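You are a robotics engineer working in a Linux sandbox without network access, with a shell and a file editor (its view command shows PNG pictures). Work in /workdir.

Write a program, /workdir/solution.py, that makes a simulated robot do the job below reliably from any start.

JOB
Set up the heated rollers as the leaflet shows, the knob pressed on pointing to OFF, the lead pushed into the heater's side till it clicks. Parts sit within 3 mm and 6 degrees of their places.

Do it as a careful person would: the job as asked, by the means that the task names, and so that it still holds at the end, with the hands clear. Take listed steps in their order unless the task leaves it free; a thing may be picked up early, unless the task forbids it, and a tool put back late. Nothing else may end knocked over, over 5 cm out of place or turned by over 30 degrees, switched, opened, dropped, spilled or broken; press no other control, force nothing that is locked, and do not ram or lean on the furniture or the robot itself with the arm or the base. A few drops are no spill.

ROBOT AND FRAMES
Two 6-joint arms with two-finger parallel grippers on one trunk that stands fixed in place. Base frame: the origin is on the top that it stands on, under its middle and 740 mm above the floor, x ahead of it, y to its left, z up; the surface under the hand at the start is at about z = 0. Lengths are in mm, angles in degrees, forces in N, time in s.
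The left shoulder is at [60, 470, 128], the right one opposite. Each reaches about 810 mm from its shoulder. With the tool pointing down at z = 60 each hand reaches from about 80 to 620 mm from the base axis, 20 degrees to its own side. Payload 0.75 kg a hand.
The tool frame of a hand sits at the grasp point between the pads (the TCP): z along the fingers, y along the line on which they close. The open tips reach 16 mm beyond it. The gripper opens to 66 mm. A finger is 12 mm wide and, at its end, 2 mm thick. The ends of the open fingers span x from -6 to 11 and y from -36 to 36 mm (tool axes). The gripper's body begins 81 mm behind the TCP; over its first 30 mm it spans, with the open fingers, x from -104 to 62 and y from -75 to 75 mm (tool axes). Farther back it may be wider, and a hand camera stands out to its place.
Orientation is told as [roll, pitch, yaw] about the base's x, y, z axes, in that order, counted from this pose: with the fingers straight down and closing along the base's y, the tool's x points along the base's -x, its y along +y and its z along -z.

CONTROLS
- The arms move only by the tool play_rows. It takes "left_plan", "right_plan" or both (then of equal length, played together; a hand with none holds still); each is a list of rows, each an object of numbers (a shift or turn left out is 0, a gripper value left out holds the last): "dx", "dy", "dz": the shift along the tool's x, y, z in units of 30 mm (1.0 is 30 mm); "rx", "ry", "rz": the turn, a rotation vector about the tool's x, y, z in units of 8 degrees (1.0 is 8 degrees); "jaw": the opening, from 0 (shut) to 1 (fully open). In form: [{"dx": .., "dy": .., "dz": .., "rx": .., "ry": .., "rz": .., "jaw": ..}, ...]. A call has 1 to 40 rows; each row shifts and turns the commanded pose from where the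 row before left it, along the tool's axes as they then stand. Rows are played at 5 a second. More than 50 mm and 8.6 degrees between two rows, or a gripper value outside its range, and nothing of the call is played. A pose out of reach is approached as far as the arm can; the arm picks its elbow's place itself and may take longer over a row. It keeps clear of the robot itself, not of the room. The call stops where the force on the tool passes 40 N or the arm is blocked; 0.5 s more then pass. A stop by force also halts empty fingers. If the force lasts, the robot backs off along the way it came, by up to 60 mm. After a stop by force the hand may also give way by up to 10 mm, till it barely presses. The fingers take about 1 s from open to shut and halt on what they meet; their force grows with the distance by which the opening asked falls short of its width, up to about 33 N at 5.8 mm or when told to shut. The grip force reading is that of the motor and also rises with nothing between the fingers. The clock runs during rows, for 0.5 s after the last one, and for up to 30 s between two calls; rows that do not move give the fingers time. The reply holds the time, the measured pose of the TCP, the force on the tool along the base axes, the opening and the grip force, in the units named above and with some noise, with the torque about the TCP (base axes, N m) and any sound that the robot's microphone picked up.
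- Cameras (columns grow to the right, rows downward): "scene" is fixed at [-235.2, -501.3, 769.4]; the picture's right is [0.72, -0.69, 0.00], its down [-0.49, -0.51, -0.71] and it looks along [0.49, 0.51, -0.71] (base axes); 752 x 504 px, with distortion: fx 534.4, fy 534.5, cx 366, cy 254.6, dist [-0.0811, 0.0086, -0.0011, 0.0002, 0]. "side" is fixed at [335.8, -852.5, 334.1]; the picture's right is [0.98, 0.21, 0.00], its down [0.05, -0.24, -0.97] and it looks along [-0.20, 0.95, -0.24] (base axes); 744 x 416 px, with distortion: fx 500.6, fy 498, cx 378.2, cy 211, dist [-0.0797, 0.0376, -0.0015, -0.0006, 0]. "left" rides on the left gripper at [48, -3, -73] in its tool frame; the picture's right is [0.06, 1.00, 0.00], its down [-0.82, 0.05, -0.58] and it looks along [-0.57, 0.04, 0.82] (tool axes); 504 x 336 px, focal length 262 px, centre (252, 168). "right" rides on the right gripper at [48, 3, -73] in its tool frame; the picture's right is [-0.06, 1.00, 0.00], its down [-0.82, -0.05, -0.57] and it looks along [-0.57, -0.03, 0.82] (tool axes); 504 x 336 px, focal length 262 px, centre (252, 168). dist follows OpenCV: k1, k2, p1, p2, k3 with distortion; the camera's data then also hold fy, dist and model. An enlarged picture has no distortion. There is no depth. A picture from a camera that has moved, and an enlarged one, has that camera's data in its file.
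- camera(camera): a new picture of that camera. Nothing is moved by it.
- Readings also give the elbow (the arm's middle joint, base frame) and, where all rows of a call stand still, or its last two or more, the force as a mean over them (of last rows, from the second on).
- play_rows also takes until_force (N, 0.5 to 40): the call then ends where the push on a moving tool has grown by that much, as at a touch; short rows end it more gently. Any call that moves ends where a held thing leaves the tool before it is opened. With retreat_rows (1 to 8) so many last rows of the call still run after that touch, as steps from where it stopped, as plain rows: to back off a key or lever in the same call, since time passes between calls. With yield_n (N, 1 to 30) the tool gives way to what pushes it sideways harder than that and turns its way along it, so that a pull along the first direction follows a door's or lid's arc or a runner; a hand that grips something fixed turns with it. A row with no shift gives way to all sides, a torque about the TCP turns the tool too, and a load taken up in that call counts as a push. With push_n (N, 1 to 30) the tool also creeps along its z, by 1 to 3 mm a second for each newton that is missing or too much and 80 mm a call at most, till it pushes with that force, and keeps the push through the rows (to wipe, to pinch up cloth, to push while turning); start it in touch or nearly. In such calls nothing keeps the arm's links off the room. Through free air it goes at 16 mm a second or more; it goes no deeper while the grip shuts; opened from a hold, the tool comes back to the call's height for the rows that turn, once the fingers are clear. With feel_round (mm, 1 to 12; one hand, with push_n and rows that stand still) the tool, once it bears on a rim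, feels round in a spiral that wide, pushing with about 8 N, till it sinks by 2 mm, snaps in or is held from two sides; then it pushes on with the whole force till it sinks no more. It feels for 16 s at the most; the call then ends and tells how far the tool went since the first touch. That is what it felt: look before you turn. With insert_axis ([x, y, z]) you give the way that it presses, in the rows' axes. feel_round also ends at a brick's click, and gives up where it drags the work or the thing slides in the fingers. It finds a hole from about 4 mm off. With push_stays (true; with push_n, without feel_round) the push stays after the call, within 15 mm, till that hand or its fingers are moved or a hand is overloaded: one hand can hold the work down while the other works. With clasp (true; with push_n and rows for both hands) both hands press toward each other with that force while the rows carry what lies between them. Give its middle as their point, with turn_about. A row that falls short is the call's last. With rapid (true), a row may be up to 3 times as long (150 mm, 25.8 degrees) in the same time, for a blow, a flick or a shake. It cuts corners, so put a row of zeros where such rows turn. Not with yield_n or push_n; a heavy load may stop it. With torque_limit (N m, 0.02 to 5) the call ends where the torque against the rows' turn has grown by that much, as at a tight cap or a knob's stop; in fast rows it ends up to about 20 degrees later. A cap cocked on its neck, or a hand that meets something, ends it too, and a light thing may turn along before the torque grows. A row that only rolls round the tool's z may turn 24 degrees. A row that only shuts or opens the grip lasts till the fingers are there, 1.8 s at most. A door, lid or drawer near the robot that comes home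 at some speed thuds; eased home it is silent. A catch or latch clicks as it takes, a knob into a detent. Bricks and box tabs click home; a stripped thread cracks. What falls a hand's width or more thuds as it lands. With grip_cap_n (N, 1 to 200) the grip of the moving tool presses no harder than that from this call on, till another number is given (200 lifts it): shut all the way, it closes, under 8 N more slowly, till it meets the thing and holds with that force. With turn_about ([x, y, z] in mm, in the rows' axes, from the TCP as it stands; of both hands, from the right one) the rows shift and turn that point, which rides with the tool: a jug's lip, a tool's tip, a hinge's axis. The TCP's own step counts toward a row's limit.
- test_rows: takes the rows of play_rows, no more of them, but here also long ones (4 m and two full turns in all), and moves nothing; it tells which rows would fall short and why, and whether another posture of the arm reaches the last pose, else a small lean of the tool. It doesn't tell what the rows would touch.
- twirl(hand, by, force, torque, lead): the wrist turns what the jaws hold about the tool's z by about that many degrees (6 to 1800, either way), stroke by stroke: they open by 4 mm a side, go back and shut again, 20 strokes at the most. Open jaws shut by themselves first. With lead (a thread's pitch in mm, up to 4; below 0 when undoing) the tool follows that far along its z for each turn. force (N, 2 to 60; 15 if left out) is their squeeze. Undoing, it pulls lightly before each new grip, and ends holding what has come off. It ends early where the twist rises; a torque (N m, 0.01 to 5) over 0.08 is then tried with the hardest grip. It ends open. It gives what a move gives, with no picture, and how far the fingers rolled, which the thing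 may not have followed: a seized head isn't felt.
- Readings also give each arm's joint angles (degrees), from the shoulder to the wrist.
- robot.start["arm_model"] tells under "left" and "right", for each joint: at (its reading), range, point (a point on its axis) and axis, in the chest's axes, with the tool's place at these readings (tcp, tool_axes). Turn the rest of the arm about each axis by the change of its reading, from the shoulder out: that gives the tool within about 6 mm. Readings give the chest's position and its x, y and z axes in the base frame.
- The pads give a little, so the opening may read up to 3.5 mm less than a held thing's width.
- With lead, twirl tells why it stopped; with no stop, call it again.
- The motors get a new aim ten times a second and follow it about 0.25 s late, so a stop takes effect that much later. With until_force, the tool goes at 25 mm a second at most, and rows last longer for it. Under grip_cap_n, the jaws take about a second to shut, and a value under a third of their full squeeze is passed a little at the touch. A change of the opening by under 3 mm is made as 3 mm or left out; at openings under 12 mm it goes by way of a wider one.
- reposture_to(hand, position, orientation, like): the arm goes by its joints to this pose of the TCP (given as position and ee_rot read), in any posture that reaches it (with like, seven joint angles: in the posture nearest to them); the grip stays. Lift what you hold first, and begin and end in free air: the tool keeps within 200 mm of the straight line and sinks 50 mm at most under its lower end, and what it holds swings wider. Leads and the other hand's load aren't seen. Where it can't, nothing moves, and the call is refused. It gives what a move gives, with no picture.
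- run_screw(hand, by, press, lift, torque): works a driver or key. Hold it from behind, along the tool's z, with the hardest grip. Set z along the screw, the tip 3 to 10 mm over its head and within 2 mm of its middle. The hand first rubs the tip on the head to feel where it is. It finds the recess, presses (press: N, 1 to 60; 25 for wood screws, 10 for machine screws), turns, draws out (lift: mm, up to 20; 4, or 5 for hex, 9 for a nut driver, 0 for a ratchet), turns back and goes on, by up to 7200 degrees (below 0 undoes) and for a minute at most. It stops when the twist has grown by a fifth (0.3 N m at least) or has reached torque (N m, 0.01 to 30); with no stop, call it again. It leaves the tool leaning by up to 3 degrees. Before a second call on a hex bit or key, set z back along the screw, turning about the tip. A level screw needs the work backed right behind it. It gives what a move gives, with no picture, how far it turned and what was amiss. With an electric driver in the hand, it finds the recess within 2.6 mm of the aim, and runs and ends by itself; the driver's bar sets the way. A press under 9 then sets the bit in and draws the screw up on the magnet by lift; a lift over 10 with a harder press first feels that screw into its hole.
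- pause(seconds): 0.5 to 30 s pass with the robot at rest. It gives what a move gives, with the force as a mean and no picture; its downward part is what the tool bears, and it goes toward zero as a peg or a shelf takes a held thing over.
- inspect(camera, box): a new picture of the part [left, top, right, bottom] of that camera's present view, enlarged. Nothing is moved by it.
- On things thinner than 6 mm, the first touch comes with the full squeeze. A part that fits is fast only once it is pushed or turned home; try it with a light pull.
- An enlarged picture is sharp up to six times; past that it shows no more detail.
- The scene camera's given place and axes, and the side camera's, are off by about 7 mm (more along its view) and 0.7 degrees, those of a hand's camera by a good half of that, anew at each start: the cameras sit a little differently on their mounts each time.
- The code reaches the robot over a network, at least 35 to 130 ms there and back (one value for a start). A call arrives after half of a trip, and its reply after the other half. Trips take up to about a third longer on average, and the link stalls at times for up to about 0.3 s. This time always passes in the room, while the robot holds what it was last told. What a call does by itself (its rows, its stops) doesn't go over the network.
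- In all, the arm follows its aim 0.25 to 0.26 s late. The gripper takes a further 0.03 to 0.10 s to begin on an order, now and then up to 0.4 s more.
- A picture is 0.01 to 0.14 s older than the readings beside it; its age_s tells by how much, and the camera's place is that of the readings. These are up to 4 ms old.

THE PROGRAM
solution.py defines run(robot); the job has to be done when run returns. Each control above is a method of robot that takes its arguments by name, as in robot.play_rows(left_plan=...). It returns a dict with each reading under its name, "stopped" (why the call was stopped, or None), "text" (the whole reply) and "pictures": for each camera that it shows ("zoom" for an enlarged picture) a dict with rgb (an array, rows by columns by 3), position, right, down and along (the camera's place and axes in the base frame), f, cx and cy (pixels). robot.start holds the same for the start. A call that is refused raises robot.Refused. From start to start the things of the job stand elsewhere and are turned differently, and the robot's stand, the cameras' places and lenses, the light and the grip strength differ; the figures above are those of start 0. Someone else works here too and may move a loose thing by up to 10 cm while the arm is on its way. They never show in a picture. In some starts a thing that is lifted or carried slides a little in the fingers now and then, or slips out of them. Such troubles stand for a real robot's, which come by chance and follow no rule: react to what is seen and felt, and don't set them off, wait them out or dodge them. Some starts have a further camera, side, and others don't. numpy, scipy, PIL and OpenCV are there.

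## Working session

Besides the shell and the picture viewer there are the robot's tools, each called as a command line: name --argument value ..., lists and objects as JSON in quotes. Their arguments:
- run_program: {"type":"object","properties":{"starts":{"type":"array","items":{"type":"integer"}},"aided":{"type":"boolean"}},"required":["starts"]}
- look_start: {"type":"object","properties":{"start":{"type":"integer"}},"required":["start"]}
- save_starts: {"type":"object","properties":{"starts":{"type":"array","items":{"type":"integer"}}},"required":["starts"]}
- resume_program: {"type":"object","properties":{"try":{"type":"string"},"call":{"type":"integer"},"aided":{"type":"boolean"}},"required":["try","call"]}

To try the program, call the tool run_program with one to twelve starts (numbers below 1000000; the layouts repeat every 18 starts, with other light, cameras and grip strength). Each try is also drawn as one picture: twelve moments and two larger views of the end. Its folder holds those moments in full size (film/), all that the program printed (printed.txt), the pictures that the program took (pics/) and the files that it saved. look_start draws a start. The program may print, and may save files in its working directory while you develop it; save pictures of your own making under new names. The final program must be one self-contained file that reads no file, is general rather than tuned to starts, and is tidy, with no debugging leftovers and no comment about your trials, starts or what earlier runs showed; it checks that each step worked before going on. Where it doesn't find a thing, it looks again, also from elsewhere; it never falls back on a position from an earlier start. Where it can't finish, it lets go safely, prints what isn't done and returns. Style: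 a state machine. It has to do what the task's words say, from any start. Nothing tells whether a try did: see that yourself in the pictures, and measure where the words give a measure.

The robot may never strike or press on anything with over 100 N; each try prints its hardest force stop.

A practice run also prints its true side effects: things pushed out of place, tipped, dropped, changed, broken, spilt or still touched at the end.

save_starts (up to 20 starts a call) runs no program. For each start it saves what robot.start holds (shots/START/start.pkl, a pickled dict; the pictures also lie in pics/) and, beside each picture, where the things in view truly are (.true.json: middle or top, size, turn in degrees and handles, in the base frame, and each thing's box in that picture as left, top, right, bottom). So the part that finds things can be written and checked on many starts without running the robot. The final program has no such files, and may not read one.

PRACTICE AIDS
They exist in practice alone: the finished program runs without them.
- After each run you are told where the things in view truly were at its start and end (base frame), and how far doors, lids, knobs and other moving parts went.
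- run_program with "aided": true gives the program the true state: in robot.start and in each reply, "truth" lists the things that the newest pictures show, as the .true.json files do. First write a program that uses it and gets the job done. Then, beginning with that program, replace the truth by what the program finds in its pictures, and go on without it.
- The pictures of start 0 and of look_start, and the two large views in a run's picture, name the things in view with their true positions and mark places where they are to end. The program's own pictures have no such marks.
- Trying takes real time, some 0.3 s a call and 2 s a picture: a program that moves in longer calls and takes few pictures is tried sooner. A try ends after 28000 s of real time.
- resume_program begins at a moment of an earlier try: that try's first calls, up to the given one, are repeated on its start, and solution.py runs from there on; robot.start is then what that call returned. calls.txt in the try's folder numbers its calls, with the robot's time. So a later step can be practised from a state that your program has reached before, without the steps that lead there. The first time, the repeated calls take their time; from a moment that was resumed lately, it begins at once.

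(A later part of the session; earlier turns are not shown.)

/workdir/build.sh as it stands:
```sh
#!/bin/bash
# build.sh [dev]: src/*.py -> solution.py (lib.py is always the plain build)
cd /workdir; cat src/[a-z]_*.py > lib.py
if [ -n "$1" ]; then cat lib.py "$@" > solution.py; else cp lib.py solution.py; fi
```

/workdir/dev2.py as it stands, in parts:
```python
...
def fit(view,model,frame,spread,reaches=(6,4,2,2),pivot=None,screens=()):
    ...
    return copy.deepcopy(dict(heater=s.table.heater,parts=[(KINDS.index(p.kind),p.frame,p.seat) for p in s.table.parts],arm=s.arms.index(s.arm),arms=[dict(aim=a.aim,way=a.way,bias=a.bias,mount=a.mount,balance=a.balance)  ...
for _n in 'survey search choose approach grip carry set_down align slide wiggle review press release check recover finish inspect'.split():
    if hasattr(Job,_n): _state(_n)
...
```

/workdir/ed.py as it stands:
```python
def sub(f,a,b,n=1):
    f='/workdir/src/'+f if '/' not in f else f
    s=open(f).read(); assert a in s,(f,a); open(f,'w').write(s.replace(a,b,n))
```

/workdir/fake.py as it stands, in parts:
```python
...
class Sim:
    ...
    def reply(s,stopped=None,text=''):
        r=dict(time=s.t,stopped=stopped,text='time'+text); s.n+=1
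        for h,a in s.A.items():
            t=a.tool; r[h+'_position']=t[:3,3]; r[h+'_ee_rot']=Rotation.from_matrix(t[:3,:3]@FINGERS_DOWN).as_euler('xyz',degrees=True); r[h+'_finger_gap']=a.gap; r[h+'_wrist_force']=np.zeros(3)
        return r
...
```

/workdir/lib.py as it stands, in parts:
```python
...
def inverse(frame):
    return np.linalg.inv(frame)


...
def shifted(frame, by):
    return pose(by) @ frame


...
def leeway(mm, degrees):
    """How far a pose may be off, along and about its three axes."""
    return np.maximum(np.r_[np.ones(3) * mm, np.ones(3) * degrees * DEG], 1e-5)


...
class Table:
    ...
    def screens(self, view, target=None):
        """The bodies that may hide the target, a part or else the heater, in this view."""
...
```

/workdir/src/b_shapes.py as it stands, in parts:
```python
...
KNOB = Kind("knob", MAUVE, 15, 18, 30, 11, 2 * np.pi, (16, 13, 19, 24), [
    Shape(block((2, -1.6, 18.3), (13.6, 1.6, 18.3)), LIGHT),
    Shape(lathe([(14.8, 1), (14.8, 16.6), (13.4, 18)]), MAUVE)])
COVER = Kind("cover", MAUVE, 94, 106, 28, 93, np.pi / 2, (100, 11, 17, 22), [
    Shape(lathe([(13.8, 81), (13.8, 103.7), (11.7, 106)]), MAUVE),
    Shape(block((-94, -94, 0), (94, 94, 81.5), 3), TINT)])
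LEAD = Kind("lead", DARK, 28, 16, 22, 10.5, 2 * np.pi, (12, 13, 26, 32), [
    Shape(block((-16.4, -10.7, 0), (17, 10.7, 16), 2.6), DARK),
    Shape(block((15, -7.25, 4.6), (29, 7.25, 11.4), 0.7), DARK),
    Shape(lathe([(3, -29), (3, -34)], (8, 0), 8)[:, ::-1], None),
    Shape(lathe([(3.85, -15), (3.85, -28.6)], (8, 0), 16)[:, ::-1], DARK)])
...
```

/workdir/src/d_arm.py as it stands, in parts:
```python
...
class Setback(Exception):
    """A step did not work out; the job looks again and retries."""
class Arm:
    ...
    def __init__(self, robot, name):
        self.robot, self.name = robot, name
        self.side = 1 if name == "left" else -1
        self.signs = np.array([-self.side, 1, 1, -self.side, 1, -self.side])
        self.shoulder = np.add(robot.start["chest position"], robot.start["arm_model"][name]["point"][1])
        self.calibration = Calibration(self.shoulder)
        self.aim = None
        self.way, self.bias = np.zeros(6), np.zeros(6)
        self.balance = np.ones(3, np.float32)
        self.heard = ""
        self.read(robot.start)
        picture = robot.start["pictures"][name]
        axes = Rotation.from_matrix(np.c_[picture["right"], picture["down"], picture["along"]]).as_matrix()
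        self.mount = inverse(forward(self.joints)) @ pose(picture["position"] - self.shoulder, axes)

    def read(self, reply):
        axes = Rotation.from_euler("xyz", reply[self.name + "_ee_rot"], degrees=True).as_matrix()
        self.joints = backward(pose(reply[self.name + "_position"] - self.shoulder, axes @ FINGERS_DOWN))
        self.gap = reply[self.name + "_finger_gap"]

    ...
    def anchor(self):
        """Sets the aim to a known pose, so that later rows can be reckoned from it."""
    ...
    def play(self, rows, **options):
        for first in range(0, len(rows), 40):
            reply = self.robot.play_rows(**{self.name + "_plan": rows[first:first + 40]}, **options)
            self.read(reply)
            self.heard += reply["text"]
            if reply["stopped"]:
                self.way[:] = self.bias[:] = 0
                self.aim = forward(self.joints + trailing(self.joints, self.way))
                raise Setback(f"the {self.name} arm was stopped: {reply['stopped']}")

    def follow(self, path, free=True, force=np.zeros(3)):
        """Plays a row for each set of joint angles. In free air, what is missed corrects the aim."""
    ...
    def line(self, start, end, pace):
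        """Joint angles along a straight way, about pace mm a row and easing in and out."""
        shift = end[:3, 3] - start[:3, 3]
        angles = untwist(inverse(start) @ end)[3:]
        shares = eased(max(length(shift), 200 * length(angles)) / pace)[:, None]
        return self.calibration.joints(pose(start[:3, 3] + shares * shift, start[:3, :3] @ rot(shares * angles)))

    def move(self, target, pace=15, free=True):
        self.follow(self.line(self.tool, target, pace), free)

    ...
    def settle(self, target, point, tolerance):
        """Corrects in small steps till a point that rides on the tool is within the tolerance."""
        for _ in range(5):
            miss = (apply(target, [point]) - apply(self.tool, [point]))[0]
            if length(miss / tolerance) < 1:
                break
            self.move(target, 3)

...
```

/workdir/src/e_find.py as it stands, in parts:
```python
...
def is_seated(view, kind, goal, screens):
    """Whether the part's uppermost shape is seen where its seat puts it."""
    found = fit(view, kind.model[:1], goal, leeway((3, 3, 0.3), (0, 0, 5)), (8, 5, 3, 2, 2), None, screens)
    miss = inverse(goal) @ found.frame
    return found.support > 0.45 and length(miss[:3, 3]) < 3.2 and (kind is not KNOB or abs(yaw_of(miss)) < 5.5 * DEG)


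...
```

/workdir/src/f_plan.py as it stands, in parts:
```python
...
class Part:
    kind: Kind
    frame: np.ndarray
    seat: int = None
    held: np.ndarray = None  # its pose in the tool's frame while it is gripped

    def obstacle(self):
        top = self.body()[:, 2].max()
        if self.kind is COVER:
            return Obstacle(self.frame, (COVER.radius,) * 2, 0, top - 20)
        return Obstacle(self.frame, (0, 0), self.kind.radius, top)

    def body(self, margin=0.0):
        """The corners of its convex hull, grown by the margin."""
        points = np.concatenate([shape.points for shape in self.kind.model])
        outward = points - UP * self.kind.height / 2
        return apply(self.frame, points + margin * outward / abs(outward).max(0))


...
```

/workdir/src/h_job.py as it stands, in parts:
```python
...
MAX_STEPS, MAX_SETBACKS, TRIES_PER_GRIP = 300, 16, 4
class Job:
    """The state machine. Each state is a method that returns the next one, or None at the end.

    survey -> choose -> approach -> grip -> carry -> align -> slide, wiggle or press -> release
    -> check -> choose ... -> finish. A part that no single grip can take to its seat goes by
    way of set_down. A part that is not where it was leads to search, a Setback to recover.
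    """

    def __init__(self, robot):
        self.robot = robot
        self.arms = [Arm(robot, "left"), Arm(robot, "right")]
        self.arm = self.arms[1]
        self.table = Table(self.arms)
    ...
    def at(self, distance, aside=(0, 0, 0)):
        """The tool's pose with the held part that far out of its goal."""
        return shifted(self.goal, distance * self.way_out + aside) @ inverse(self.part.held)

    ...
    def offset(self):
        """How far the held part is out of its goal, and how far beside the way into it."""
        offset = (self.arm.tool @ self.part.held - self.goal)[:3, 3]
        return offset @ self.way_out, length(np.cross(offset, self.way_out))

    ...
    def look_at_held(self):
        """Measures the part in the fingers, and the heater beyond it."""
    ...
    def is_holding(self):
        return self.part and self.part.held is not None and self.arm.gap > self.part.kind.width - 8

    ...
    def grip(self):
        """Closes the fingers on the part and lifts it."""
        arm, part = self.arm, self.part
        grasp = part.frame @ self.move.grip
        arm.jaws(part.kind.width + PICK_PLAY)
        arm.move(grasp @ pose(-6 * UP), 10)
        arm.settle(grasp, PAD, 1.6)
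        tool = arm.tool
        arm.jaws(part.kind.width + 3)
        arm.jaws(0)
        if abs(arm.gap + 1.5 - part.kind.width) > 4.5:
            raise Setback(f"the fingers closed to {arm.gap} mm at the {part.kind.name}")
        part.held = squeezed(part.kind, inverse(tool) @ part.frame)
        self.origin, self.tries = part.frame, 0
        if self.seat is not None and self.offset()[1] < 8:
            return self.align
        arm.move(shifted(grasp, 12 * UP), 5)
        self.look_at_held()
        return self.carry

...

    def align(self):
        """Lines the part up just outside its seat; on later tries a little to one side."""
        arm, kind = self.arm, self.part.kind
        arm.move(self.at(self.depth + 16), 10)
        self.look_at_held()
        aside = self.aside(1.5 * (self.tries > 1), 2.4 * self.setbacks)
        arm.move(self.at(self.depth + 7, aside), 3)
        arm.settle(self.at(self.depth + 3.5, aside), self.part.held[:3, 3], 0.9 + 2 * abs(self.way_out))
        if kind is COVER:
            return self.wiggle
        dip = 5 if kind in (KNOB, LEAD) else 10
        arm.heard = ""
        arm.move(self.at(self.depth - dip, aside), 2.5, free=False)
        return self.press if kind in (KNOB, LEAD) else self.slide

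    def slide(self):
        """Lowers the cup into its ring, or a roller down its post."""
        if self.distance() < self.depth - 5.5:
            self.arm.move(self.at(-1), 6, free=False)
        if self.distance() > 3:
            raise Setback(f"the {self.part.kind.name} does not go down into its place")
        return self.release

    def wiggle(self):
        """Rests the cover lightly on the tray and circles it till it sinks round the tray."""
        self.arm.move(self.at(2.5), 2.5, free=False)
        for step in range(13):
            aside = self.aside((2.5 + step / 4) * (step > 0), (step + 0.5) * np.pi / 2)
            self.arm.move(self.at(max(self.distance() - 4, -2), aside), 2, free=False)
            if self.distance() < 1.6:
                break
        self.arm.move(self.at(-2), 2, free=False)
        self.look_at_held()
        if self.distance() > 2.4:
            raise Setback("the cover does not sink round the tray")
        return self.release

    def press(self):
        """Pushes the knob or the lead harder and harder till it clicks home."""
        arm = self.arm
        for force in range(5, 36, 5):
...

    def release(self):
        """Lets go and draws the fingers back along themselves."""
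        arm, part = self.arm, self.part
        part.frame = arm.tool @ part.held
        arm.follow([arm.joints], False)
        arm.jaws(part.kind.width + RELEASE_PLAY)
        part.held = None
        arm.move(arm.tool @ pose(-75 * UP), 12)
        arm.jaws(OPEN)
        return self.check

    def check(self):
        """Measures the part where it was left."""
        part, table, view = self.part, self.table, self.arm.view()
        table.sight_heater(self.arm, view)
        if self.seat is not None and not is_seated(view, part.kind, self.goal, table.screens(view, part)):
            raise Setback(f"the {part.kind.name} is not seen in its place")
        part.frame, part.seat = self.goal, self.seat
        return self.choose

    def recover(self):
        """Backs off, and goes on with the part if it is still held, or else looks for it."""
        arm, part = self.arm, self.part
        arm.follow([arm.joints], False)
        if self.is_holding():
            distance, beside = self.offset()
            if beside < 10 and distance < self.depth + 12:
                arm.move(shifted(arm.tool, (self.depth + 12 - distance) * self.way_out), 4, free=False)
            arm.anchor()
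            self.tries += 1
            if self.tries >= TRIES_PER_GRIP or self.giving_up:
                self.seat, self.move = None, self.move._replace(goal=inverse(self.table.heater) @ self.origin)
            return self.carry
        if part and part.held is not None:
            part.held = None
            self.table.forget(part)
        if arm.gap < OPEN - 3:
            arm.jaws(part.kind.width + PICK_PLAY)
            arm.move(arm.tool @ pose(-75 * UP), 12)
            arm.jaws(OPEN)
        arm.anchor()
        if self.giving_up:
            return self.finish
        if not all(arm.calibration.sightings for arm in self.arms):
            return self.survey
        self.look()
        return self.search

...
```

```bash
cd /workdir && sed -n '/^203 /,/^215 /p;/^266 /,/^275 /p' runs/014_start12/log.txt | cut -c1-150; echo; sed -n '/^315 /,/^340 /p' runs/014_start6/log.txt | cut -c1-150 | grep -v "sup 0.00 n 0"; grep -h "fit_held" runs/014_start{1,2,3,6,9,12,13}/log.txt | awk '{for(i=5;i<9;i++) if($i=="sup"&&$(i+1)<0.5)print}' | cut -c1-140
```

```text
203 342     sight_heater sup 0.98 n 240 at tool [0.2 -0.2 0.2 0.0 0.0 0.1]
203 342     sight_heater sup 0.98 n 238 at tool [0.1 -0.1 0.0 0.0 0.0 0.0]
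203 342     is_seated sup 1.00 n 20 at tool [0.7 -0.1 0.0 0.0 0.0 0.2]
203 342    RESULT medium roller 0 T-me [1.0 0.0 0.0] tilt 0 yaw -0
203 342 CHOOSE
203 342    medium roller [-57.6 -263.2 0.0] seat 1 right cost 0.8 tilt 15 q [57.7 37.5 58.6 -4.6 69.4 16.2]
203 342 APPROACH
207 350     sight_heater sup 0.49 n 55 at tool [1.5 -2.9 -1.8 -0.3 -0.3 -0.2]
207 350     sight_parts medium roller sup 0.08 seen 1.00 [-1.5 -1.2 0.0 -0.0 0.0 4.7] T-me [-2.9 9.4 -0.0] tilt 0 yaw 0
207 350     FORGET medium roller [-57.6 -263.2 0.0]
207 350     FOUND medium roller [-62.2 -253.9 0.0]
207 350     FORGET medium roller [-57.6 -263.2 0.0]
208 350     sight_heater sup 0.48 n 55 at tool [1.4 -3.1 -1.6 -0.3 -0.3 -0.2]
208 350 SEARCH
208 350 CHOOSE
208 350    medium roller [-62.1 -254.0 0.0] seat 1 right cost 0.9 tilt 15 q [57.7 37.5 58.6 -4.6 69.4 16.2]
208 350 APPROACH
211 353     sight_heater sup 0.50 n 61 at tool [1.0 -2.9 -1.4 -0.4 -0.3 -0.2]
211 353     sight_parts medium roller sup 0.96 seen 1.00 [-0.1 -0.1 -0.0 0.1 -0.1 -0.8] T-me [0.3 -0.9 0.0] tilt 0 yaw -0
213 354     sight_heater sup 0.30 n 32 at tool [-2.0 -2.9 1.0 0.6 1.4 -0.9]
213 354     sight_parts medium roller sup 0.93 seen 1.00 [0.4 0.8 -0.0 0.2 -0.1 3.4] T-me [-0.2 -1.6 0.0] tilt 0 yaw -0
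213 354 GRIP
219 362       gap 27.4 33.0
220 363       mv to goal [-89.8 -194.0 -41.2] lag [0.2 1.5 -1.4]
221 363     fit_held medium roller sup 0.91 seen 0.72 [-0.1 -0.3 -1.0 0.0 -0.2 -0.0] T-me [-0.1 -1.6 -0.8] tilt 0 yaw -0
221 363     sight_heater sup 0.49 n 37 at tool [4.5 -5.3 -1.9 -0.3 -0.5 -0.9]
221 363 CARRY
222 367       mv to goal [-14.2 -15.7 74.2] lag [-0.1 -1.6 -0.8]
223 367     fit_held medium roller sup 0.75 seen 0.72 [-0.1 -0.1 -0.3 0.0 -0.1 -0.0] T-me [0.2 -0.2 -1.9] tilt 0 yaw -0
223 367     sight_heater sup 1.00 n 257 at tool [0.4 1.0 0.9 -0.1 0.2 0.0]
223 367     sight_heater sup 0.99 n 262 at tool [-0.1 0.2 0.0 -0.0 0.0 -0.0]
224 369       mv to goal [-0.8 1.8 73.9] lag [-0.8 1.8 -0.8]
224 369 ALIGN
225 370       mv to goal [-0.5 -0.5 54.4] lag [-0.5 -0.5 -1.6]
226 370     fit_held medium roller sup 0.86 seen 0.73 [0.3 0.1 -0.2 0.0 -0.1 0.0] T-me [0.4 0.1 -1.2] tilt 0 yaw 0
226 370     sight_heater sup 0.99 n 252 at tool [0.2 0.6 0.0 -0.0 0.0 0.0]
226 370     sight_heater sup 0.99 n 256 at tool [0.1 0.2 0.0 -0.0 0.0 0.0]
227 372       mv to goal [1.8 -0.3 47.4] lag [1.8 -0.3 0.4]
228 373       mv to goal [1.9 0.2 46.1] lag [1.9 0.2 2.6]
229 374       mv to goal [0.7 -0.2 43.0] lag [0.7 -0.2 -0.5]
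230 376       push to goal [-0.4 -0.2 32.0] lag [-0.4 -0.2 2.0] rot [-0.1 -0.2 -0.1] F [7.1 10.7 1.0] 
230 376 SLIDE
231 378       push to goal [0.1 0.1 1.0] lag [0.1 0.1 2.0] rot [0.1 0.2 -0.1] F [1.7 2.7 7.8] 
231 378 RELEASE
232 379       push to goal [0.1 0.1 1.1] lag [-0.0 -0.0 0.1] rot [0.0 0.0 0.0] F [-1.2 -2.0 3.9] 
235 384 CHECK
236 384     sight_heater sup 1.00 n 277 at tool [0.3 0.2 0.1 -0.1 0.2 -0.0]
236 384     sight_heater sup 1.00 n 277 at tool [-0.0 0.0 0.0 -0.0 0.0 -0.0]
236 384     is_seated sup 1.00 n 20 at tool [0.1 0.3 -0.0 -0.0 0.0 -0.0]
236 384    RESULT medium roller 1 T-me [0.0 0.0 0.0] tilt 0 yaw -0
236 384 CHOOSE
236 384    small roller [-26.1 -155.1 0.0] seat 0 left cost 1.9 tilt 22 q [-51.6 4.9 110.3 0.1 44.9 -11.5]
236 384 APPROACH
240 397     sight_heater sup 0.96 n 26 at tool [0.5 -1.0 1.7 -0.1 -0.2 0.0]
240 397     sight_parts small roller sup 0.98 seen 1.00 [0.8 -4.2 0.2 0.1 0.2 -0.5] T-me [-1.7 2.4 -0.2] tilt 0 yaw -0
242 399     sight_heater sup 0.00 n 0 at tool [0.0 0.0 0.0 0.0 0.0 0.0]
242 399     sight_parts small roller sup 0.85 seen 1.00 [0.1 -0.7 0.1 -0.1 0.1 -0.1] T-me [-1.8 3.0 -0.1] tilt 0 yaw -0
242 399 GRIP
247 405       gap 21.7 32.7
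248 406       mv to goal [6.6 -218.9 -40.5] lag [1.3 -0.4 -1.4]
249 406     fit_held small roller sup 0.74 seen 0.71 [-0.0 0.3 -0.2 -0.0 -0.0 -0.0] T-me [-2.5 3.6 -0.3] tilt 0 yaw -0
249 406     sight_heater sup 0.00 n 0 at tool [0.0 0.0 0.0 0.0 0.0 0.0]
249 406 CARRY
250 411       mv to goal [0.6 -2.6 76.7] lag [0.6 -2.6 1.7]
251 411     fit_held small roller sup 0.74 seen 0.71 [0.1 0.0 -0.0 -0.0 -0.1 -0.0] T-me [-2.7 1.6 1.4] tilt 1 yaw -0
251 411     sight_heater sup 0.93 n 241 at tool [-0.0 0.2 0.9 0.1 0.1 -0.0]
251 411     sight_heater sup 0.92 n 241 at tool [0.0 -0.0 0.0 0.0 0.0 -0.0]
252 413       mv to goal [-0.3 -0.3 75.6] lag [-0.3 -0.3 0.7]
252 413 ALIGN
253 414       mv to goal [0.3 -0.4 56.0] lag [0.3 -0.4 0.0]
254 414     fit_held small roller sup 0.74 seen 0.71 [0.0 -0.0 0.0 -0.0 -0.1 -0.0] T-me [-2.2 2.4 1.9] tilt 0 yaw -0
254 414     sight_heater sup 0.97 n 234 at tool [-0.0 -0.7 1.0 0.2 0.1 -0.1]
254 414     sight_heater sup 0.97 n 237 at tool [0.0 -0.3 0.0 0.0 0.0 -0.0]
255 416       mv to goal [0.8 0.5 46.8] lag [0.8 0.5 -0.2]
256 417       mv to goal [-1.2 -0.3 42.8] lag [-1.2 -0.3 -0.7]
257 418       mv to goal [-1.7 0.6 43.2] lag [-1.7 0.6 -0.3]
258 419       mv to goal [-0.1 -0.5 44.0] lag [-0.1 -0.5 0.5]
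259 421       push to goal [1.4 -1.3 33.8] lag [1.4 -1.3 3.8] rot [-0.4 -0.2 -0.1] F [1.2 -1.4 4.3] 
259 421 SLIDE
260 423       push to goal [1.6 -2.2 0.3] lag [1.6 -2.2 1.3] rot [-0.4 -0.2 -0.5] F [1.3 -1.1 2.5] 
260 423 RELEASE
261 424       push to goal [1.6 -2.1 -0.0] lag [-0.1 0.1 -0.3] rot [0.1 -0.1 -0.5] F [-0.6 1.1 1.0] 
264 428 CHECK
265 428     sight_heater sup 0.95 n 240 at tool [-0.9 0.5 1.4 0.3 0.1 -0.0]
265 428     sight_heater sup 0.93 n 230 at tool [-0.4 0.5 0.0 0.0 -0.0 -0.0]
265 428     is_seated sup 1.00 n 20 at tool [-0.3 0.3 -0.0 -0.0 -0.0 0.0]
265 428    RESULT small roller 0 T-me [0.0 0.0 0.0] tilt 0 yaw 0
265 428 CHOOSE
265 428    small roller [105.0 -345.4 0.0] seat 1 right cost 1.5 tilt 22 q [64.9 36.9 60.8 -3.1 60.5 8.3]
265 428 APPROACH
269 436     sight_heater sup 0.00 n 0 at tool [0.0 0.0 0.0 0.0 0.0 0.0]
269 436     sight_parts small roller sup 0.05 seen 1.00 [0.6 -3.9 0.0 0.0 0.0 -0.4] T-me [-6.6 12.3 -0.0] tilt 0 yaw 0
269 436     FORGET small roller [105.0 -345.4 0.0]
269 436     FOUND small roller [99.6 -334.9 0.0]
269 436     FORGET small roller [105.0 -345.4 0.0]
270 436     sight_heater sup 0.00 n 0 at tool [0.0 0.0 0.0 0.0 0.0 0.0]
270 436 SEARCH
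270 436 CHOOSE
270 436    small roller [99.7 -334.9 0.0] seat 1 right cost 1.5 tilt 22 q [64.9 36.9 60.8 -3.1 60.5 8.3]
270 436 APPROACH
273 439     sight_heater sup 0.00 n 0 at tool [0.0 0.0 0.0 0.0 0.0 0.0]
273 439     sight_parts small roller sup 0.98 seen 1.00 [-0.4 0.2 -0.1 0.0 -0.1 -2.9] T-me [-0.2 -2.2 0.1] tilt 0 yaw -0
275 441     sight_heater sup 0.00 n 0 at tool [0.0 0.0 0.0 0.0 0.0 0.0]
275 441     sight_parts small roller sup 0.98 seen 1.00 [1.5 0.4 -0.2 0.0 -0.1 -1.0] T-me [-1.7 -2.6 0.2] tilt 0 yaw 0
275 441 GRIP
281 448       gap 21.7 32.3
282 450       mv to goal [130.2 -335.2 -40.9] lag [0.3 -0.2 -1.3]
283 450     fit_held small roller sup 0.89 seen 0.71 [0.3 -0.1 -0.5 -0.1 -0.2 0.0] T-me [-1.5 -2.7 0.3] tilt 0 yaw 0
283 450     sight_heater sup 0.00 n 0 at tool [0.0 0.0 0.0 0.0 0.0 0.0]
283 450 CARRY
284 455       mv to goal [-31.6 -51.7 75.6] lag [-1.8 0.4 0.6]
285 455     fit_held small roller sup 0.95 seen 0.73 [0.1 0.2 -0.1 0.0 -0.1 -0.0] T-me [-0.5 0.5 -0.4] tilt 0 yaw 0
285 455     sight_heater sup 0.97 n 176 at tool [0.2 -0.9 2.4 0.1 0.4 0.1]
285 455     sight_heater sup 0.97 n 176 at tool [0.1 -0.3 0.0 -0.0 0.0 0.1]
286 457       mv to goal [-0.4 -0.8 73.8] lag [-0.4 -0.8 -1.1]
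286 457 ALIGN
287 458       mv to goal [-0.2 -0.8 56.9] lag [-0.2 -0.8 0.9]
288 458     fit_held small roller sup 0.75 seen 0.71 [0.1 -0.0 -0.0 -0.0 -0.0 -0.0] T-me [-1.0 0.7 0.1] tilt 0 yaw 0
288 458     sight_heater sup 0.99 n 113 at tool [1.1 -0.3 0.1 0.0 0.2 0.1]
289 460       mv to goal [2.3 -0.7 48.6] lag [2.3 -0.7 1.6]
290 461       mv to goal [1.6 -0.7 42.0] lag [1.6 -0.7 -1.5]
291 462       mv to goal [0.8 -0.1 43.5] lag [0.8 -0.1 -0.0]
292 464       push to goal [-0.2 -0.3 34.1] lag [-0.2 -0.3 4.1] rot [0.2 -0.0 0.1] F [4.4 10.0 1.8] 
292 464 SLIDE
293 466       push to goal [0.5 0.9 0.2] lag [0.5 0.9 1.2] rot [0.3 -0.4 -0.2] F [2.5 0.9 6.8] 
293 466 RELEASE
294 467       push to goal [0.7 1.0 0.2] lag [0.1 0.0 0.0] rot [-0.1 0.1 0.0] F [-4.7 -9.7 0.8] 
297 472 CHECK
298 472     sight_heater sup 0.98 n 170 at tool [0.4 -0.1 0.4 -0.2 0.2 0.1]
298 472     sight_heater sup 0.97 n 166 at tool [0.1 -0.3 0.0 -0.0 0.0 0.1]
298 472     is_seated sup 1.00 n 20 at tool [0.4 0.2 0.0 0.0 0.0 -0.1]
298 472    RESULT small roller 1 T-me [0.0 0.0 0.0] tilt 0 yaw -0
298 472 CHOOSE
298 472    small roller [-21.3 -211.2 0.0] seat 2 right cost 0.4 tilt 8 q [62.4 36.2 59.7 -3.5 76.7 20.5]
298 472 APPROACH
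301 476     sight_heater sup 0.52 n 59 at tool [-0.7 -3.2 0.1 -0.1 -0.2 -0.1]
301 476     sight_parts small roller sup 0.97 seen 1.00 [-0.1 5.1 0.0 -0.0 -0.1 4.4] T-me [-0.5 -1.9 -0.0] tilt 0 yaw 0
303 478     sight_heater sup 0.57 n 68 at tool [1.0 -3.9 -0.0 -0.2 -0.4 -0.3]
303 478     sight_parts small roller sup 0.96 seen 1.00 [1.0 1.0 -0.0 0.1 -0.1 2.5] T-me [-1.5 -2.9 0.0] tilt 0 yaw 0
303 478 GRIP
308 484       gap 21.5 32.7
309 485       mv to goal [11.5 -146.5 -39.7] lag [1.5 -0.1 -0.6]
310 485     fit_held small roller sup 0.94 seen 0.67 [0.2 -0.2 0.3 -0.1 -0.1 -0.0] T-me [-2.5 -3.2 0.5] tilt 0 yaw 0
310 485     sight_heater sup 0.58 n 52 at tool [4.3 -3.9 -1.1 -0.2 -0.5 -0.5]
310 485 CARRY
311 489       mv to goal [-1.6 -0.0 74.6] lag [-1.6 -0.0 -0.4]
312 489     fit_held small roller sup 0.86 seen 0.67 [-0.2 -0.2 0.2 -0.1 -0.0 -0.0] T-me [-0.2 0.3 -0.8] tilt 0 yaw 0
312 489     sight_heater sup 1.00 n 228 at tool [0.3 0.3 1.2 -0.2 0.2 -0.0]
312 489     sight_heater sup 1.00 n 225 at tool [0.0 0.0 0.0 -0.0 0.0 0.0]
313 490       mv to goal [0.1 0.7 75.7] lag [0.1 0.7 0.5]
313 490 ALIGN
314 492       mv to goal [-1.2 -1.5 56.1] lag [-1.2 -1.5 0.1]
315 492     fit_held small roller sup 0.82 seen 0.66 [-0.0 -0.1 0.2 -0.0 -0.0 -0.0] T-me [0.1 -0.5 -0.3] tilt 0 yaw -0
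315 492     sight_heater sup 1.00 n 218 at tool [0.3 0.5 0.8 -0.1 0.2 0.1]
315 492     sight_heater sup 1.00 n 220 at tool [-0.1 0.2 0.0 -0.0 0.0 0.0]
316 493       mv to goal [1.0 0.5 48.4] lag [1.0 0.5 1.4]
317 494       mv to goal [0.1 0.9 45.2] lag [0.1 0.9 1.7]
318 496       mv to goal [1.8 -0.5 45.8] lag [1.8 -0.5 2.3]
319 496       mv to goal [1.0 0.2 45.7] lag [1.0 0.2 2.2]
320 498       mv to goal [-0.2 1.0 45.9] lag [-0.2 1.0 2.4]
321 498       mv to goal [0.1 1.0 45.9] lag [0.1 1.0 2.4]
322 501       push to goal [0.5 -0.1 27.8] lag [0.5 -0.1 -2.2] rot [0.0 -0.0 0.1] F [7.1 11.7 1.5] 
322 501 SLIDE
323 502       push to goal [1.0 1.5 0.2] lag [1.0 1.5 1.2] rot [-0.1 0.1 0.1] F [2.5 4.7 12.1] 
323 502 RELEASE
324 504       push to goal [1.0 1.6 0.2] lag [-0.0 0.1 0.0] rot [-0.0 0.0 0.0] F [-0.1 -2.7 8.8] 
327 508 CHECK
328 508     sight_heater sup 0.99 n 203 at tool [0.4 0.1 0.9 -0.2 0.2 0.1]
328 508     sight_heater sup 0.99 n 205 at tool [0.1 -0.1 0.0 -0.0 0.0 0.0]
328 508     is_seated sup 1.00 n 20 at tool [0.7 0.5 -0.0 -0.0 0.0 0.3]
328 508    RESULT small roller 2 T-me [0.0 0.0 0.0] tilt 0 yaw -0
328 508 CHOOSE
328 508    knob [-157.1 170.8 0.0] seat 0 left cost 1.1 tilt 0 q [-66.0 29.6 78.3 -3.7 74.0 51.4]
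328 508 APPROACH
332 518     sight_heater sup 0.82 n 9 at tool [-0.8 1.3 -1.2 0.2 0.2 0.1]
332 518     sight_parts knob sup 0.97 seen 1.00 [0.3 -2.6 -0.0 0.0 -0.0 1.0] T-me [0.7 -0.2 0.0] tilt 0 yaw -2
334 521     sight_heater sup 0.00 n 0 at tool [0.0 0.0 0.0 0.0 0.0 0.0]
334 521     sight_parts knob sup 0.94 seen 1.00 [-1.7 -0.5 -0.1 0.0 0.1 -2.5] T-me [2.5 0.2 0.1] tilt 0 yaw 1
334 521 GRIP
339 526       gap 28.5 33.3
340 528       mv to goal [-51.4 219.6 -33.9] lag [0.0 1.8 -1.9]
341 528     fit_held knob sup 0.81 seen 0.68 [-0.1 -0.1 -0.2 -0.0 0.1 -0.0] T-me [3.5 -0.4 1.1] tilt 0 yaw 2
341 528     sight_heater sup 0.00 n 0 at tool [0.0 0.0 0.0 0.0 0.0 0.0]
341 528 CARRY
342 535       mv to goal [20.5 34.4 83.8] lag [0.5 -0.2 0.8]
343 535     fit_held knob sup 0.99 seen 0.70 [-0.1 -0.0 -0.1 0.1 -0.0 -0.0] T-me [-0.5 -0.4 -0.7] tilt 1 yaw 1
343 535     sight_heater sup 0.99 n 78 at tool [0.0 -0.6 1.1 -0.2 -0.1 -0.0]
344 537       mv to goal [-2.0 -1.6 82.0] lag [-2.0 -1.6 -0.9]
344 537 ALIGN
345 539       mv to goal [0.7 1.4 26.1] lag [0.7 1.4 0.1]
346 539     fit_held knob sup 0.90 seen 0.70 [-0.0 -0.0 -0.1 0.1 -0.0 -0.0] T-me [0.3 -0.4 -1.1] tilt 1 yaw 2
346 539     sight_heater sup 0.91 n 40 at tool [-0.2 -0.3 1.0 -0.1 -0.0 -0.1]
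347 541       mv to goal [1.0 1.3 17.4] lag [1.0 1.3 0.4]
348 542       mv to goal [1.2 0.8 14.1] lag [1.2 0.8 0.6]
349 543       mv to goal [1.1 0.9 13.8] lag [1.1 0.9 0.3]
350 544       mv to goal [-0.7 -0.6 12.4] lag [-0.7 -0.6 -1.1]
351 545       mv to goal [-0.7 -0.1 14.8] lag [-0.7 -0.1 1.3]
352 547       push to goal [-0.3 -0.9 10.3] lag [-0.3 -0.9 5.3] rot [-0.2 -0.2 0.0] F [-0.2 0.8 12.4] 
352 547 PRESS
353 548       push to goal [-0.1 -0.7 10.1] lag [-0.1 -0.7 2.8] rot [-0.2 -0.2 0.1] F [-1.0 0.9 9.2] [-0.0 -0.0 -5.0]
354 550       push to goal [0.1 -0.5 9.7] lag [0.1 -0.5 2.7] rot [-0.2 -0.1 -0.0] F [-0.7 1.2 16.8] [-0.0 -0.0 -10.0]
354 550    SETBACK Setback('the knob does not click home')
354 550 RECOVER
355 551       push to goal [0.0 -0.4 9.8] lag [-0.0 0.1 0.1] rot [-0.0 0.1 -0.0] F [-3.1 6.3 3.5] 
356 552       push to goal [1.0 -1.7 22.3] lag [1.0 -1.3 0.3] rot [-0.0 0.1 -0.1] F [0.0 -1.7 -4.2] 
357 553 CARRY
358 556       mv to goal [19.7 34.6 80.4] lag [-0.3 -0.0 -2.6]
359 556     fit_held knob sup 0.99 seen 0.70 [-0.0 -0.0 -0.1 0.1 -0.0 -0.0] T-me [-0.7 -1.6 -1.3] tilt 1 yaw 1
359 556     sight_heater sup 0.99 n 99 at tool [0.1 0.6 0.9 -0.2 0.0 -0.0]
360 557       mv to goal [-1.5 0.9 80.3] lag [-1.5 0.9 -2.7]
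360 557 ALIGN
361 559       mv to goal [1.3 -0.7 26.5] lag [1.3 -0.7 0.5]
362 559     fit_held knob sup 0.87 seen 0.70 [0.0 -0.0 -0.0 0.1 -0.0 -0.0] T-me [-0.3 -1.2 -1.5] tilt 1 yaw 2
362 559     sight_heater sup 1.00 n 41 at tool [-0.0 -0.1 0.3 -0.2 -0.0 0.2]
363 561       mv to goal [1.0 0.3 18.7] lag [1.0 0.3 1.7]
364 562       mv to goal [0.8 -0.6 14.4] lag [0.8 -0.6 0.9]
365 563       mv to goal [0.0 0.4 14.8] lag [0.0 0.4 1.3]
366 565       push to goal [-0.5 0.6 5.2] lag [-0.5 0.6 0.2] rot [0.0 -0.0 0.2] F [0.0 0.3 2.9] 
366 565 PRESS
367 566       push to goal [-0.6 0.7 4.4] lag [-0.6 0.7 2.2] rot [0.1 -0.1 0.1] F [-2.3 7.7 9.2] [-0.0 -0.0 -5.0]
368 568       HEARD ['heard: snap'] None
368 568       push to goal [-0.5 0.9 3.2] lag [-0.5 0.9 1.9] rot [-0.1 0.0 0.1] F [-4.2 8.8 14.4] [-0.0 -0.0 -10.0]
368 568 RELEASE
369 569       push to goal [-0.4 1.0 3.3] lag [0.1 0.1 0.1] rot [0.0 -0.0 0.0] F [-0.2 0.8 9.6] 
372 573 CHECK
373 573     sight_heater sup 0.97 n 35 at tool [-0.7 0.7 3.1 0.2 -0.1 -0.1]
373 573     is_seated sup 1.00 n 20 at tool [0.0 -0.0 0.0 0.0 0.0 1.0]
373 573    RESULT knob 0 T-me [0.0 0.0 0.0] tilt 0 yaw 1
373 573 CHOOSE
373 573    cover [4.2 260.6 0.0] seat 0 left cost 0.5 tilt 8 q [-48.8 26.6 67.5 -5.3 79.8 8.8]
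373 573 APPROACH
376 580     sight_heater sup 0.62 n 42 at tool [0.3 3.4 -1.5 0.5 -0.0 -0.0]
376 580     sight_parts cover sup 0.93 seen 0.85 [7.2 -1.0 -0.6 0.2 -0.1 0.2] T-me [1.7 -0.4 0.6] tilt 0 yaw -0
378 582     sight_heater sup 1.00 n 18 at tool [-0.1 2.9 -2.3 0.5 0.0 0.0]
378 582     sight_parts cover sup 0.88 seen 0.84 [-0.9 -0.7 -0.8 0.2 -0.0 0.1] T-me [2.5 0.3 0.8] tilt 0 yaw -0
378 582 GRIP
383 588       gap 27.0 32.9
384 589       mv to goal [-20.3 260.0 -36.8] lag [-2.6 1.1 -4.5]
385 589     fit_held cover sup 0.91 seen 0.56 [-0.3 0.1 -0.4 0.1 0.0 0.1] T-me [2.1 1.3 1.2] tilt 1 yaw 1
385 589     sight_heater sup 0.00 n 0 at tool [0.0 0.0 0.0 0.0 0.0 0.0]
385 589 CARRY
386 594       mv to goal [0.1 -1.6 82.8] lag [0.1 -1.6 -0.2]
387 594     fit_held cover sup 0.05 seen 0.56 [0.0 0.2 -0.0 0.0 0.0 -0.0] T-me [-0.4 -0.5 -4.7] tilt 0 yaw -2
387 594     SLID sup 0.58 [2.4 -2.0 -6.9 -0.3 -0.8 -2.1] T-me [-1.9 1.4 2.2] tilt 0 yaw 0
387 594     sight_heater sup 0.76 n 120 at tool [1.2 0.5 -0.3 -0.1 0.2 0.0]
388 596       mv to goal [-2.2 1.9 73.8] lag [-2.2 1.9 -2.3]
388 596 ALIGN
389 598       mv to goal [0.4 1.2 23.9] lag [0.4 1.2 -0.1]
390 598     fit_held cover sup 0.57 seen 0.56 [-0.4 0.6 -0.0 0.0 0.0 -0.1] T-me [-1.9 1.1 1.1] tilt 1 yaw 0
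390 598     sight_heater sup 0.71 n 130 at tool [0.8 0.1 0.2 -0.1 0.1 0.0]
391 599       mv to goal [1.5 -0.9 16.5] lag [1.5 -0.9 1.5]
392 601       mv to goal [-0.4 -0.9 10.1] lag [-0.4 -0.9 -1.4]
393 602       mv to goal [0.4 0.5 10.0] lag [0.4 0.5 -1.5]
393 602 WIGGLE
394 603       push to goal [0.6 -0.4 1.8] lag [0.6 -0.4 -0.7] rot [-0.1 -0.1 -0.1] F [8.7 -9.7 -0.1] 
395 604       push to goal [1.0 -0.4 -0.5] lag [1.0 -0.4 1.5] rot [-0.3 -0.2 -0.1] F [9.0 -10.0 0.3] 
396 605       push to goal [0.6 -0.2 -0.5] lag [0.6 -0.2 1.5] rot [-0.2 -0.2 -0.2] F [-3.2 4.2 -2.9] 
397 605     fit_held cover sup 0.73 seen 0.57 [-0.0 0.3 0.2 0.0 -0.0 0.0] T-me [-0.4 0.8 1.3] tilt 1 yaw 0
397 605     sight_heater sup 0.77 n 140 at tool [-0.2 0.2 -0.1 -0.2 -0.0 0.1]
397 605 RELEASE
398 606       push to goal [0.7 0.1 -0.3] lag [0.0 0.0 0.0] rot [-0.0 0.0 -0.0] F [-0.9 0.7 -0.8] 
401 611 CHECK
402 611     sight_heater sup 0.00 n 0 at tool [0.0 0.0 0.0 0.0 0.0 0.0]
402 611     is_seated sup 0.57 n 17 at tool [0.1 2.0 0.0 -0.0 0.0 -0.0]
402 611    RESULT cover 0 T-me [0.0 1.0 0.0] tilt 0 yaw 0
402 611 CHOOSE
402 611    lead [-73.8 -147.1 0.0] seat 0 right cost 4.0 tilt 28 q [59.0 16.4 111.8 26.2 30.7 -48.9]
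402 611 APPROACH
406 621     sight_heater sup 0.98 n 47 at tool [-0.4 2.0 0.2 0.2 0.1 -0.0]
406 621     sight_parts lead sup 0.98 seen 1.00 [-1.1 -2.0 -0.0 -0.0 -0.0 0.1] T-me [-0.3 -0.9 0.0] tilt 90 yaw -1
408 624     sight_heater sup 0.85 n 62 at tool [0.6 2.9 -0.6 0.1 -0.0 0.1]
408 624     sight_heater sup 0.85 n 62 at tool [-0.0 0.1 -0.0 0.0 -0.0 -0.0]
408 624     sight_parts lead sup 0.84 seen 1.00 [-0.0 -0.0 -0.0 0.0 0.0 -0.3] T-me [-0.3 -0.9 0.0] tilt 90 yaw -1
408 624 GRIP
413 630       gap 20.7 33.1
414 631       mv to goal [19.8 -27.9 -3.5] lag [-0.1 1.2 0.0]
415 631     fit_held lead sup 0.60 seen 0.70 [-0.2 -0.8 -0.8 -0.0 0.0 0.0] T-me [-0.1 -1.3 0.3] tilt 90 yaw -1
415 631     sight_heater sup 0.94 n 29 at tool [0.1 1.7 -0.4 -0.1 0.0 -0.0]
415 631 CARRY
416 634       mv to goal [1.5 -48.4 3.2] lag [1.5 1.6 3.2]
417 634     fit_held lead sup 0.79 seen 0.70 [0.0 -0.2 -0.1 -0.0 0.0 -0.0] T-me [-0.8 -0.4 0.9] tilt 90 yaw -1
417 634     sight_heater sup 0.85 n 63 at tool [0.1 1.3 -0.2 -0.1 0.1 -0.1]
417 634     sight_heater sup 0.84 n 62 at tool [0.0 0.2 -0.0 -0.0 -0.0 -0.0]
417 634 ALIGN
418 635       mv to goal [0.2 -28.8 -1.1] lag [0.2 -0.8 -1.1]
419 635     fit_held lead sup 0.68 seen 0.71 [-0.0 -0.0 0.0 0.0 0.0 -0.0] T-me [-0.4 -0.2 0.1] tilt 89 yaw -1
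419 635     sight_heater sup 0.84 n 70 at tool [0.4 1.2 -0.5 -0.0 0.1 0.0]
419 635     sight_heater sup 0.84 n 69 at tool [0.2 0.0 -0.0 0.0 -0.0 -0.0]
420 637       mv to goal [0.3 -20.0 -1.3] lag [0.3 -1.0 -1.3]
421 638       mv to goal [-0.9 -15.2 0.2] lag [-0.9 0.3 0.2]
422 640       mv to goal [0.1 -14.8 1.2] lag [0.1 0.7 1.2]
423 640       mv to goal [1.0 -16.4 -1.8] lag [1.0 -0.9 -1.8]
424 642       mv to goal [-0.8 -16.9 -2.1] lag [-0.8 -1.4 -2.1]
425 642       mv to goal [0.2 -13.3 0.9] lag [0.2 2.2 0.9]
426 644       push to goal [-0.1 -9.8 0.2] lag [-0.1 -2.8 0.2] rot [-0.1 0.3 -0.0] F [-4.6 -9.1 2.5] 
426 644 PRESS
427 645       push to goal [-0.0 -9.4 0.3] lag [-0.0 -2.6 0.3] rot [-0.2 0.0 -0.0] F [-5.0 -9.5 0.6] [0.0 5.0 -0.0]
428 647       push to goal [-0.2 -7.1 0.5] lag [-0.2 -0.7 0.5] rot [-0.1 0.0 -0.0] F [-2.4 -9.6 -1.7] [0.0 10.0 -0.0]
429 648       push to goal [-0.0 -5.4 0.2] lag [-0.0 -1.3 0.2] rot [-0.2 0.0 0.1] F [-6.7 -17.4 1.8] [0.0 15.0 -0.0]
430 650       HEARD ['heard: snap'] None
430 650       push to goal [0.0 -0.7 0.4] lag [0.0 1.7 0.4] rot [-0.0 -0.1 0.0] F [-3.5 -12.5 -0.8] [0.0 20.0 -0.0]
430 650 RELEASE
431 651       push to goal [0.1 -0.6 0.4] lag [0.1 0.1 0.0] rot [-0.1 0.0 0.2] F [-3.8 -7.6 0.4] 
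434 656 CHECK
435 656     sight_heater sup 0.98 n 42 at tool [0.1 -0.6 -0.4 0.1 0.0 -0.0]
435 656     sight_heater sup 0.98 n 42 at tool [0.2 -0.3 -0.0 0.0 -0.0 0.0]
435 656     is_seated sup 0.60 n 37 at tool [-0.0 -0.2 -0.0 0.0 -0.0 -0.1]
435 656    RESULT lead 0 T-me [-0.3 0.0 0.0] tilt 89 yaw 0
435 656 CHOOSE
435 656    lead [-94.7 -119.0 16.0] seat 0 right cost 4.0 tilt 28 q [59.1 17.0 110.9 26.5 30.7 -49.1]
435 656 FINISH

56 129     fit_held pin cup sup 0.34 seen 0.75 [0.2 0.2 0.2 0.0 -0.0 0.0] T-me [1.9 -3.7 1.2] tilt 0 yaw -0
387 608     fit_held cover sup 0.41 seen 0.46 [0.0 0.1 -0.1 -0.0 -0.0 0.0] T-me [-0.2 -0.7 0.6] tilt 1 yaw 0
364 560     fit_held cover sup 0.45 seen 0.49 [-0.0 -0.0 -0.0 -0.0 -0.0 0.0] T-me [-0.0 -0.5 0.4] tilt 1 yaw 0
367 564     fit_held cover sup 0.47 seen 0.49 [0.1 0.1 0.0 -0.0 -0.1 0.0] T-me [0.4 0.5 -0.5] tilt 0 yaw -0
364 553     fit_held cover sup 0.36 seen 0.54 [-0.1 -0.1 0.0 -0.0 -0.0 0.0] T-me [-0.6 0.4 0.9] tilt 0 yaw -0
367 557     fit_held cover sup 0.37 seen 0.53 [-0.2 0.1 -0.0 0.0 0.0 0.0] T-me [0.3 0.6 0.9] tilt 0 yaw 0
363 567     fit_held cover sup 0.38 seen 0.54 [0.0 -0.2 0.1 -0.0 -0.0 0.0] T-me [-1.5 0.9 1.4] tilt 0 yaw 0
366 571     fit_held cover sup 0.48 seen 0.53 [-0.0 0.0 0.1 -0.0 -0.1 0.0] T-me [-0.2 0.0 0.5] tilt 0 yaw -0
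163 280     fit_held medium roller sup 0.20 seen 0.68 [0.2 0.2 0.0 0.0 -0.0 -0.0] T-me [-1.1 -2.9 1.7] tilt 0 yaw -0
387 594     fit_held cover sup 0.05 seen 0.56 [0.0 0.2 -0.0 0.0 0.0 -0.0] T-me [-0.4 -0.5 -4.7] tilt 0 yaw -2
109 222     fit_held large roller sup 0.49 seen 0.70 [0.1 -0.3 0.2 -0.1 0.0 -0.0] T-me [-2.0 0.3 2.2] tilt 0 yaw 0
379 610     fit_held cover sup 0.46 seen 0.54 [-0.1 -0.1 -0.1 -0.1 -0.0 -0.0] T-me [-0.4 -0.1 -0.8] tilt 0 yaw -0
```

```bash
cd /workdir && python - <<'E'
from ed import sub
import re
s=open('src/h_job.py').read()
a=s.index('    def align(self):'); b=s.index('    def release(self):')
s=s[:a]+'''    def align(self):
        """Lines the part up just outside its seat; on later tries a little to one side."""
        arm = self.arm
        arm.move(self.at(self.depth + 16), 10)
        self.look_at_held()
        aside = self.aside(1.5 * (self.tries > 1), 2.4 * self.setbacks)
        arm.move(self.at(self.depth + 7, aside), 3)
        arm.settle(self.at(self.depth + 3.5, aside), self.part.held[:3, 3], 0.9 + 2 * abs(self.way_out))
        arm.clicked = False
        if self.part.kind is not LEAD:
            return self.enter
        arm.move(self.at(self.depth - 5, aside), 2.5, free=False)
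        return self.press

    def enter(self):
        """Feeds the part into its seat, circling it under a light push while it bears on the rim."""
        kind = self.part.kind
        push, bite = 4.5 if kind in (KNOB, COVER) else 10, 3 if kind is KNOB else 6.4
        for step in range(16):
            aside = self.aside((1.5 + step / 4) * (step > 1), (step + 0.5) * np.pi / 2)
            distance = max(min(self.distance(), self.depth) - push - step / 8, -2.5)
            self.arm.move(self.at(distance, aside), 2.2, free=False)
            if self.distance() < self.depth - bite:
                return self.press if kind is KNOB else self.lower
        raise Setback(f"the {kind.name} does not enter its place")

    def lower(self):
        """Lowers the cup, a roller or the cover till it stands in its seat."""
        for beyond in (1.5, 5):
            self.arm.move(self.at(-beyond), 6, free=False)
            self.look_at_held()
            if self.distance() < 2.5:
                return self.release
        raise Setback(f"the {self.part.kind.name} does not go down into its place")

    def press(self):
        """Pushes the knob or the lead harder and harder till it clicks home."""
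        arm = self.arm
        for force in range(5, 36, 5):
            arm.follow(arm.line(arm.tool, self.at(max(self.distance() - 3, -1)), 1), False, -force * self.way_out)
            if self.distance() > self.depth - 2.5:
                if force >= 15:
                    break
            elif arm.clicked:
                self.part.fast = True
                return self.release
        raise Setback(f"the {self.part.kind.name} does not click home")

    def withdraw(self):
        """Draws the part out of its seat by light pulls; one that does not come is left there."""
        arm, stalls = self.arm, 0
        while self.offset()[1] < 10 and (before := self.distance()) < self.depth + 6:
            arm.move(shifted(arm.tool, 8 * self.way_out), 4, free=False)
            stalls += self.distance() - before < 1.5
            if stalls > 2:
                return self.release
        arm.anchor()
        if self.tries >= TRIES_PER_GRIP or self.giving_up:
            self.seat, self.move = None, self.move._replace(goal=inverse(self.table.heater) @ self.origin)
        return self.carry

'''+s[b:]
open('src/h_job.py','w').write(s)
sub('h_job.py','''        if self.is_holding():
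            distance, beside = self.offset()
            if beside < 10 and distance < self.depth + 12:
                arm.move(shifted(arm.tool, (self.depth + 12 - distance) * self.way_out), 4, free=False)
            arm.anchor()
            self.tries += 1
            if self.tries >= TRIES_PER_GRIP or self.giving_up:
                self.seat, self.move = None, self.move._replace(goal=inverse(self.table.heater) @ self.origin)
            return self.carry
''','''        if self.is_holding():
            self.tries += 1
            return self.withdraw
''')
sub('h_job.py','''        if self.seat is not None and self.offset()[1] < 8:
            return self.align
''','''        if self.seat is not None and self.offset()[1] < 10:
            return self.withdraw
''')
sub('h_job.py','''        if self.seat is not None and not is_seated(view, part.kind, self.goal, table.screens(view, part)):
            raise Setback(f"the {part.kind.name} is not seen in its place")
''','''        if not (self.seat is None or part.fast or is_seated(view, part.kind, self.goal, table.screens(view, part))):
            raise Setback(f"the {part.kind.name} is not seen in its place")
''')
sub('h_job.py','"""Measures the part where it was left."""','"""Measures the part where it was left, unless it has clicked home."""')
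sub('h_job.py','''    survey -> choose -> approach -> grip -> carry -> align -> slide, wiggle or press -> release
''','''    survey -> choose -> approach -> grip -> carry -> align -> enter -> lower or press -> release
''')
sub('f_plan.py','''    held: np.ndarray = None  # its pose in the tool's frame while it is gripped
''','''    held: np.ndarray = None  # its pose in the tool's frame while it is gripped
    fast: bool = False  # whether it has clicked home
''')
sub('d_arm.py','self.heard = ""','self.clicked = False')
sub('d_arm.py','self.heard += reply["text"]','self.clicked |= "click" in reply["text"] or "snap" in reply["text"]')
sub('e_find.py','''    """Whether the part's uppermost shape is seen where its seat puts it."""
    found = fit(view, kind.model[:1], goal, leeway((3, 3, 0.3), (0, 0, 5)), (8, 5, 3, 2, 2), None, screens)
''','''    """Whether the cover, or another part's uppermost shape, is seen where its seat puts it."""
    model = kind.model if kind is COVER else kind.model[:1]
    found = fit(view, model, goal, leeway((3, 3, 0.3), (0, 0, 5)), (8, 5, 3, 2, 2), None, screens)
''')
E
sed -i 's/align slide wiggle review press/align enter lower withdraw press/' dev2.py
sed -i "s/extra=\[l for l in r.get('text','').split('\\\\n') if not l.startswith(('time',/extra=[l for l in r.get('text','').split('\\\\n') if not l.startswith(('stops so','time',/" dev2.py
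./build.sh; export OMP_NUM_THREADS=1; (python fake.py 4 | tail -5) & (python fake.py 2 slip:large:30 jam:knob:2 | tail -8); wait; grep -n "stops so" dev2.py | cut -c1-80
```

```text
All parts are in their places.
layout 4 seated 12 calls 379 steps 111 t 510 clear (4.678693732666009, 'table', 358) left [] cpu 51
Setback: the right arm was stopped: it left the fingers
Setback: the knob does not enter its place
Setback: the knob does not enter its place
All parts are in their places.
layout 2 seated 12 calls 456 steps 128 t 641 clear (4.600549709660218, 'table', 435) left [] cpu 66
57:        extra=[l for l in r.get('text','').split('\n') if not l.startswith(('
```

```bash
cd /workdir && ./build.sh dev.py dev2.py
```

```text
(no output)
```

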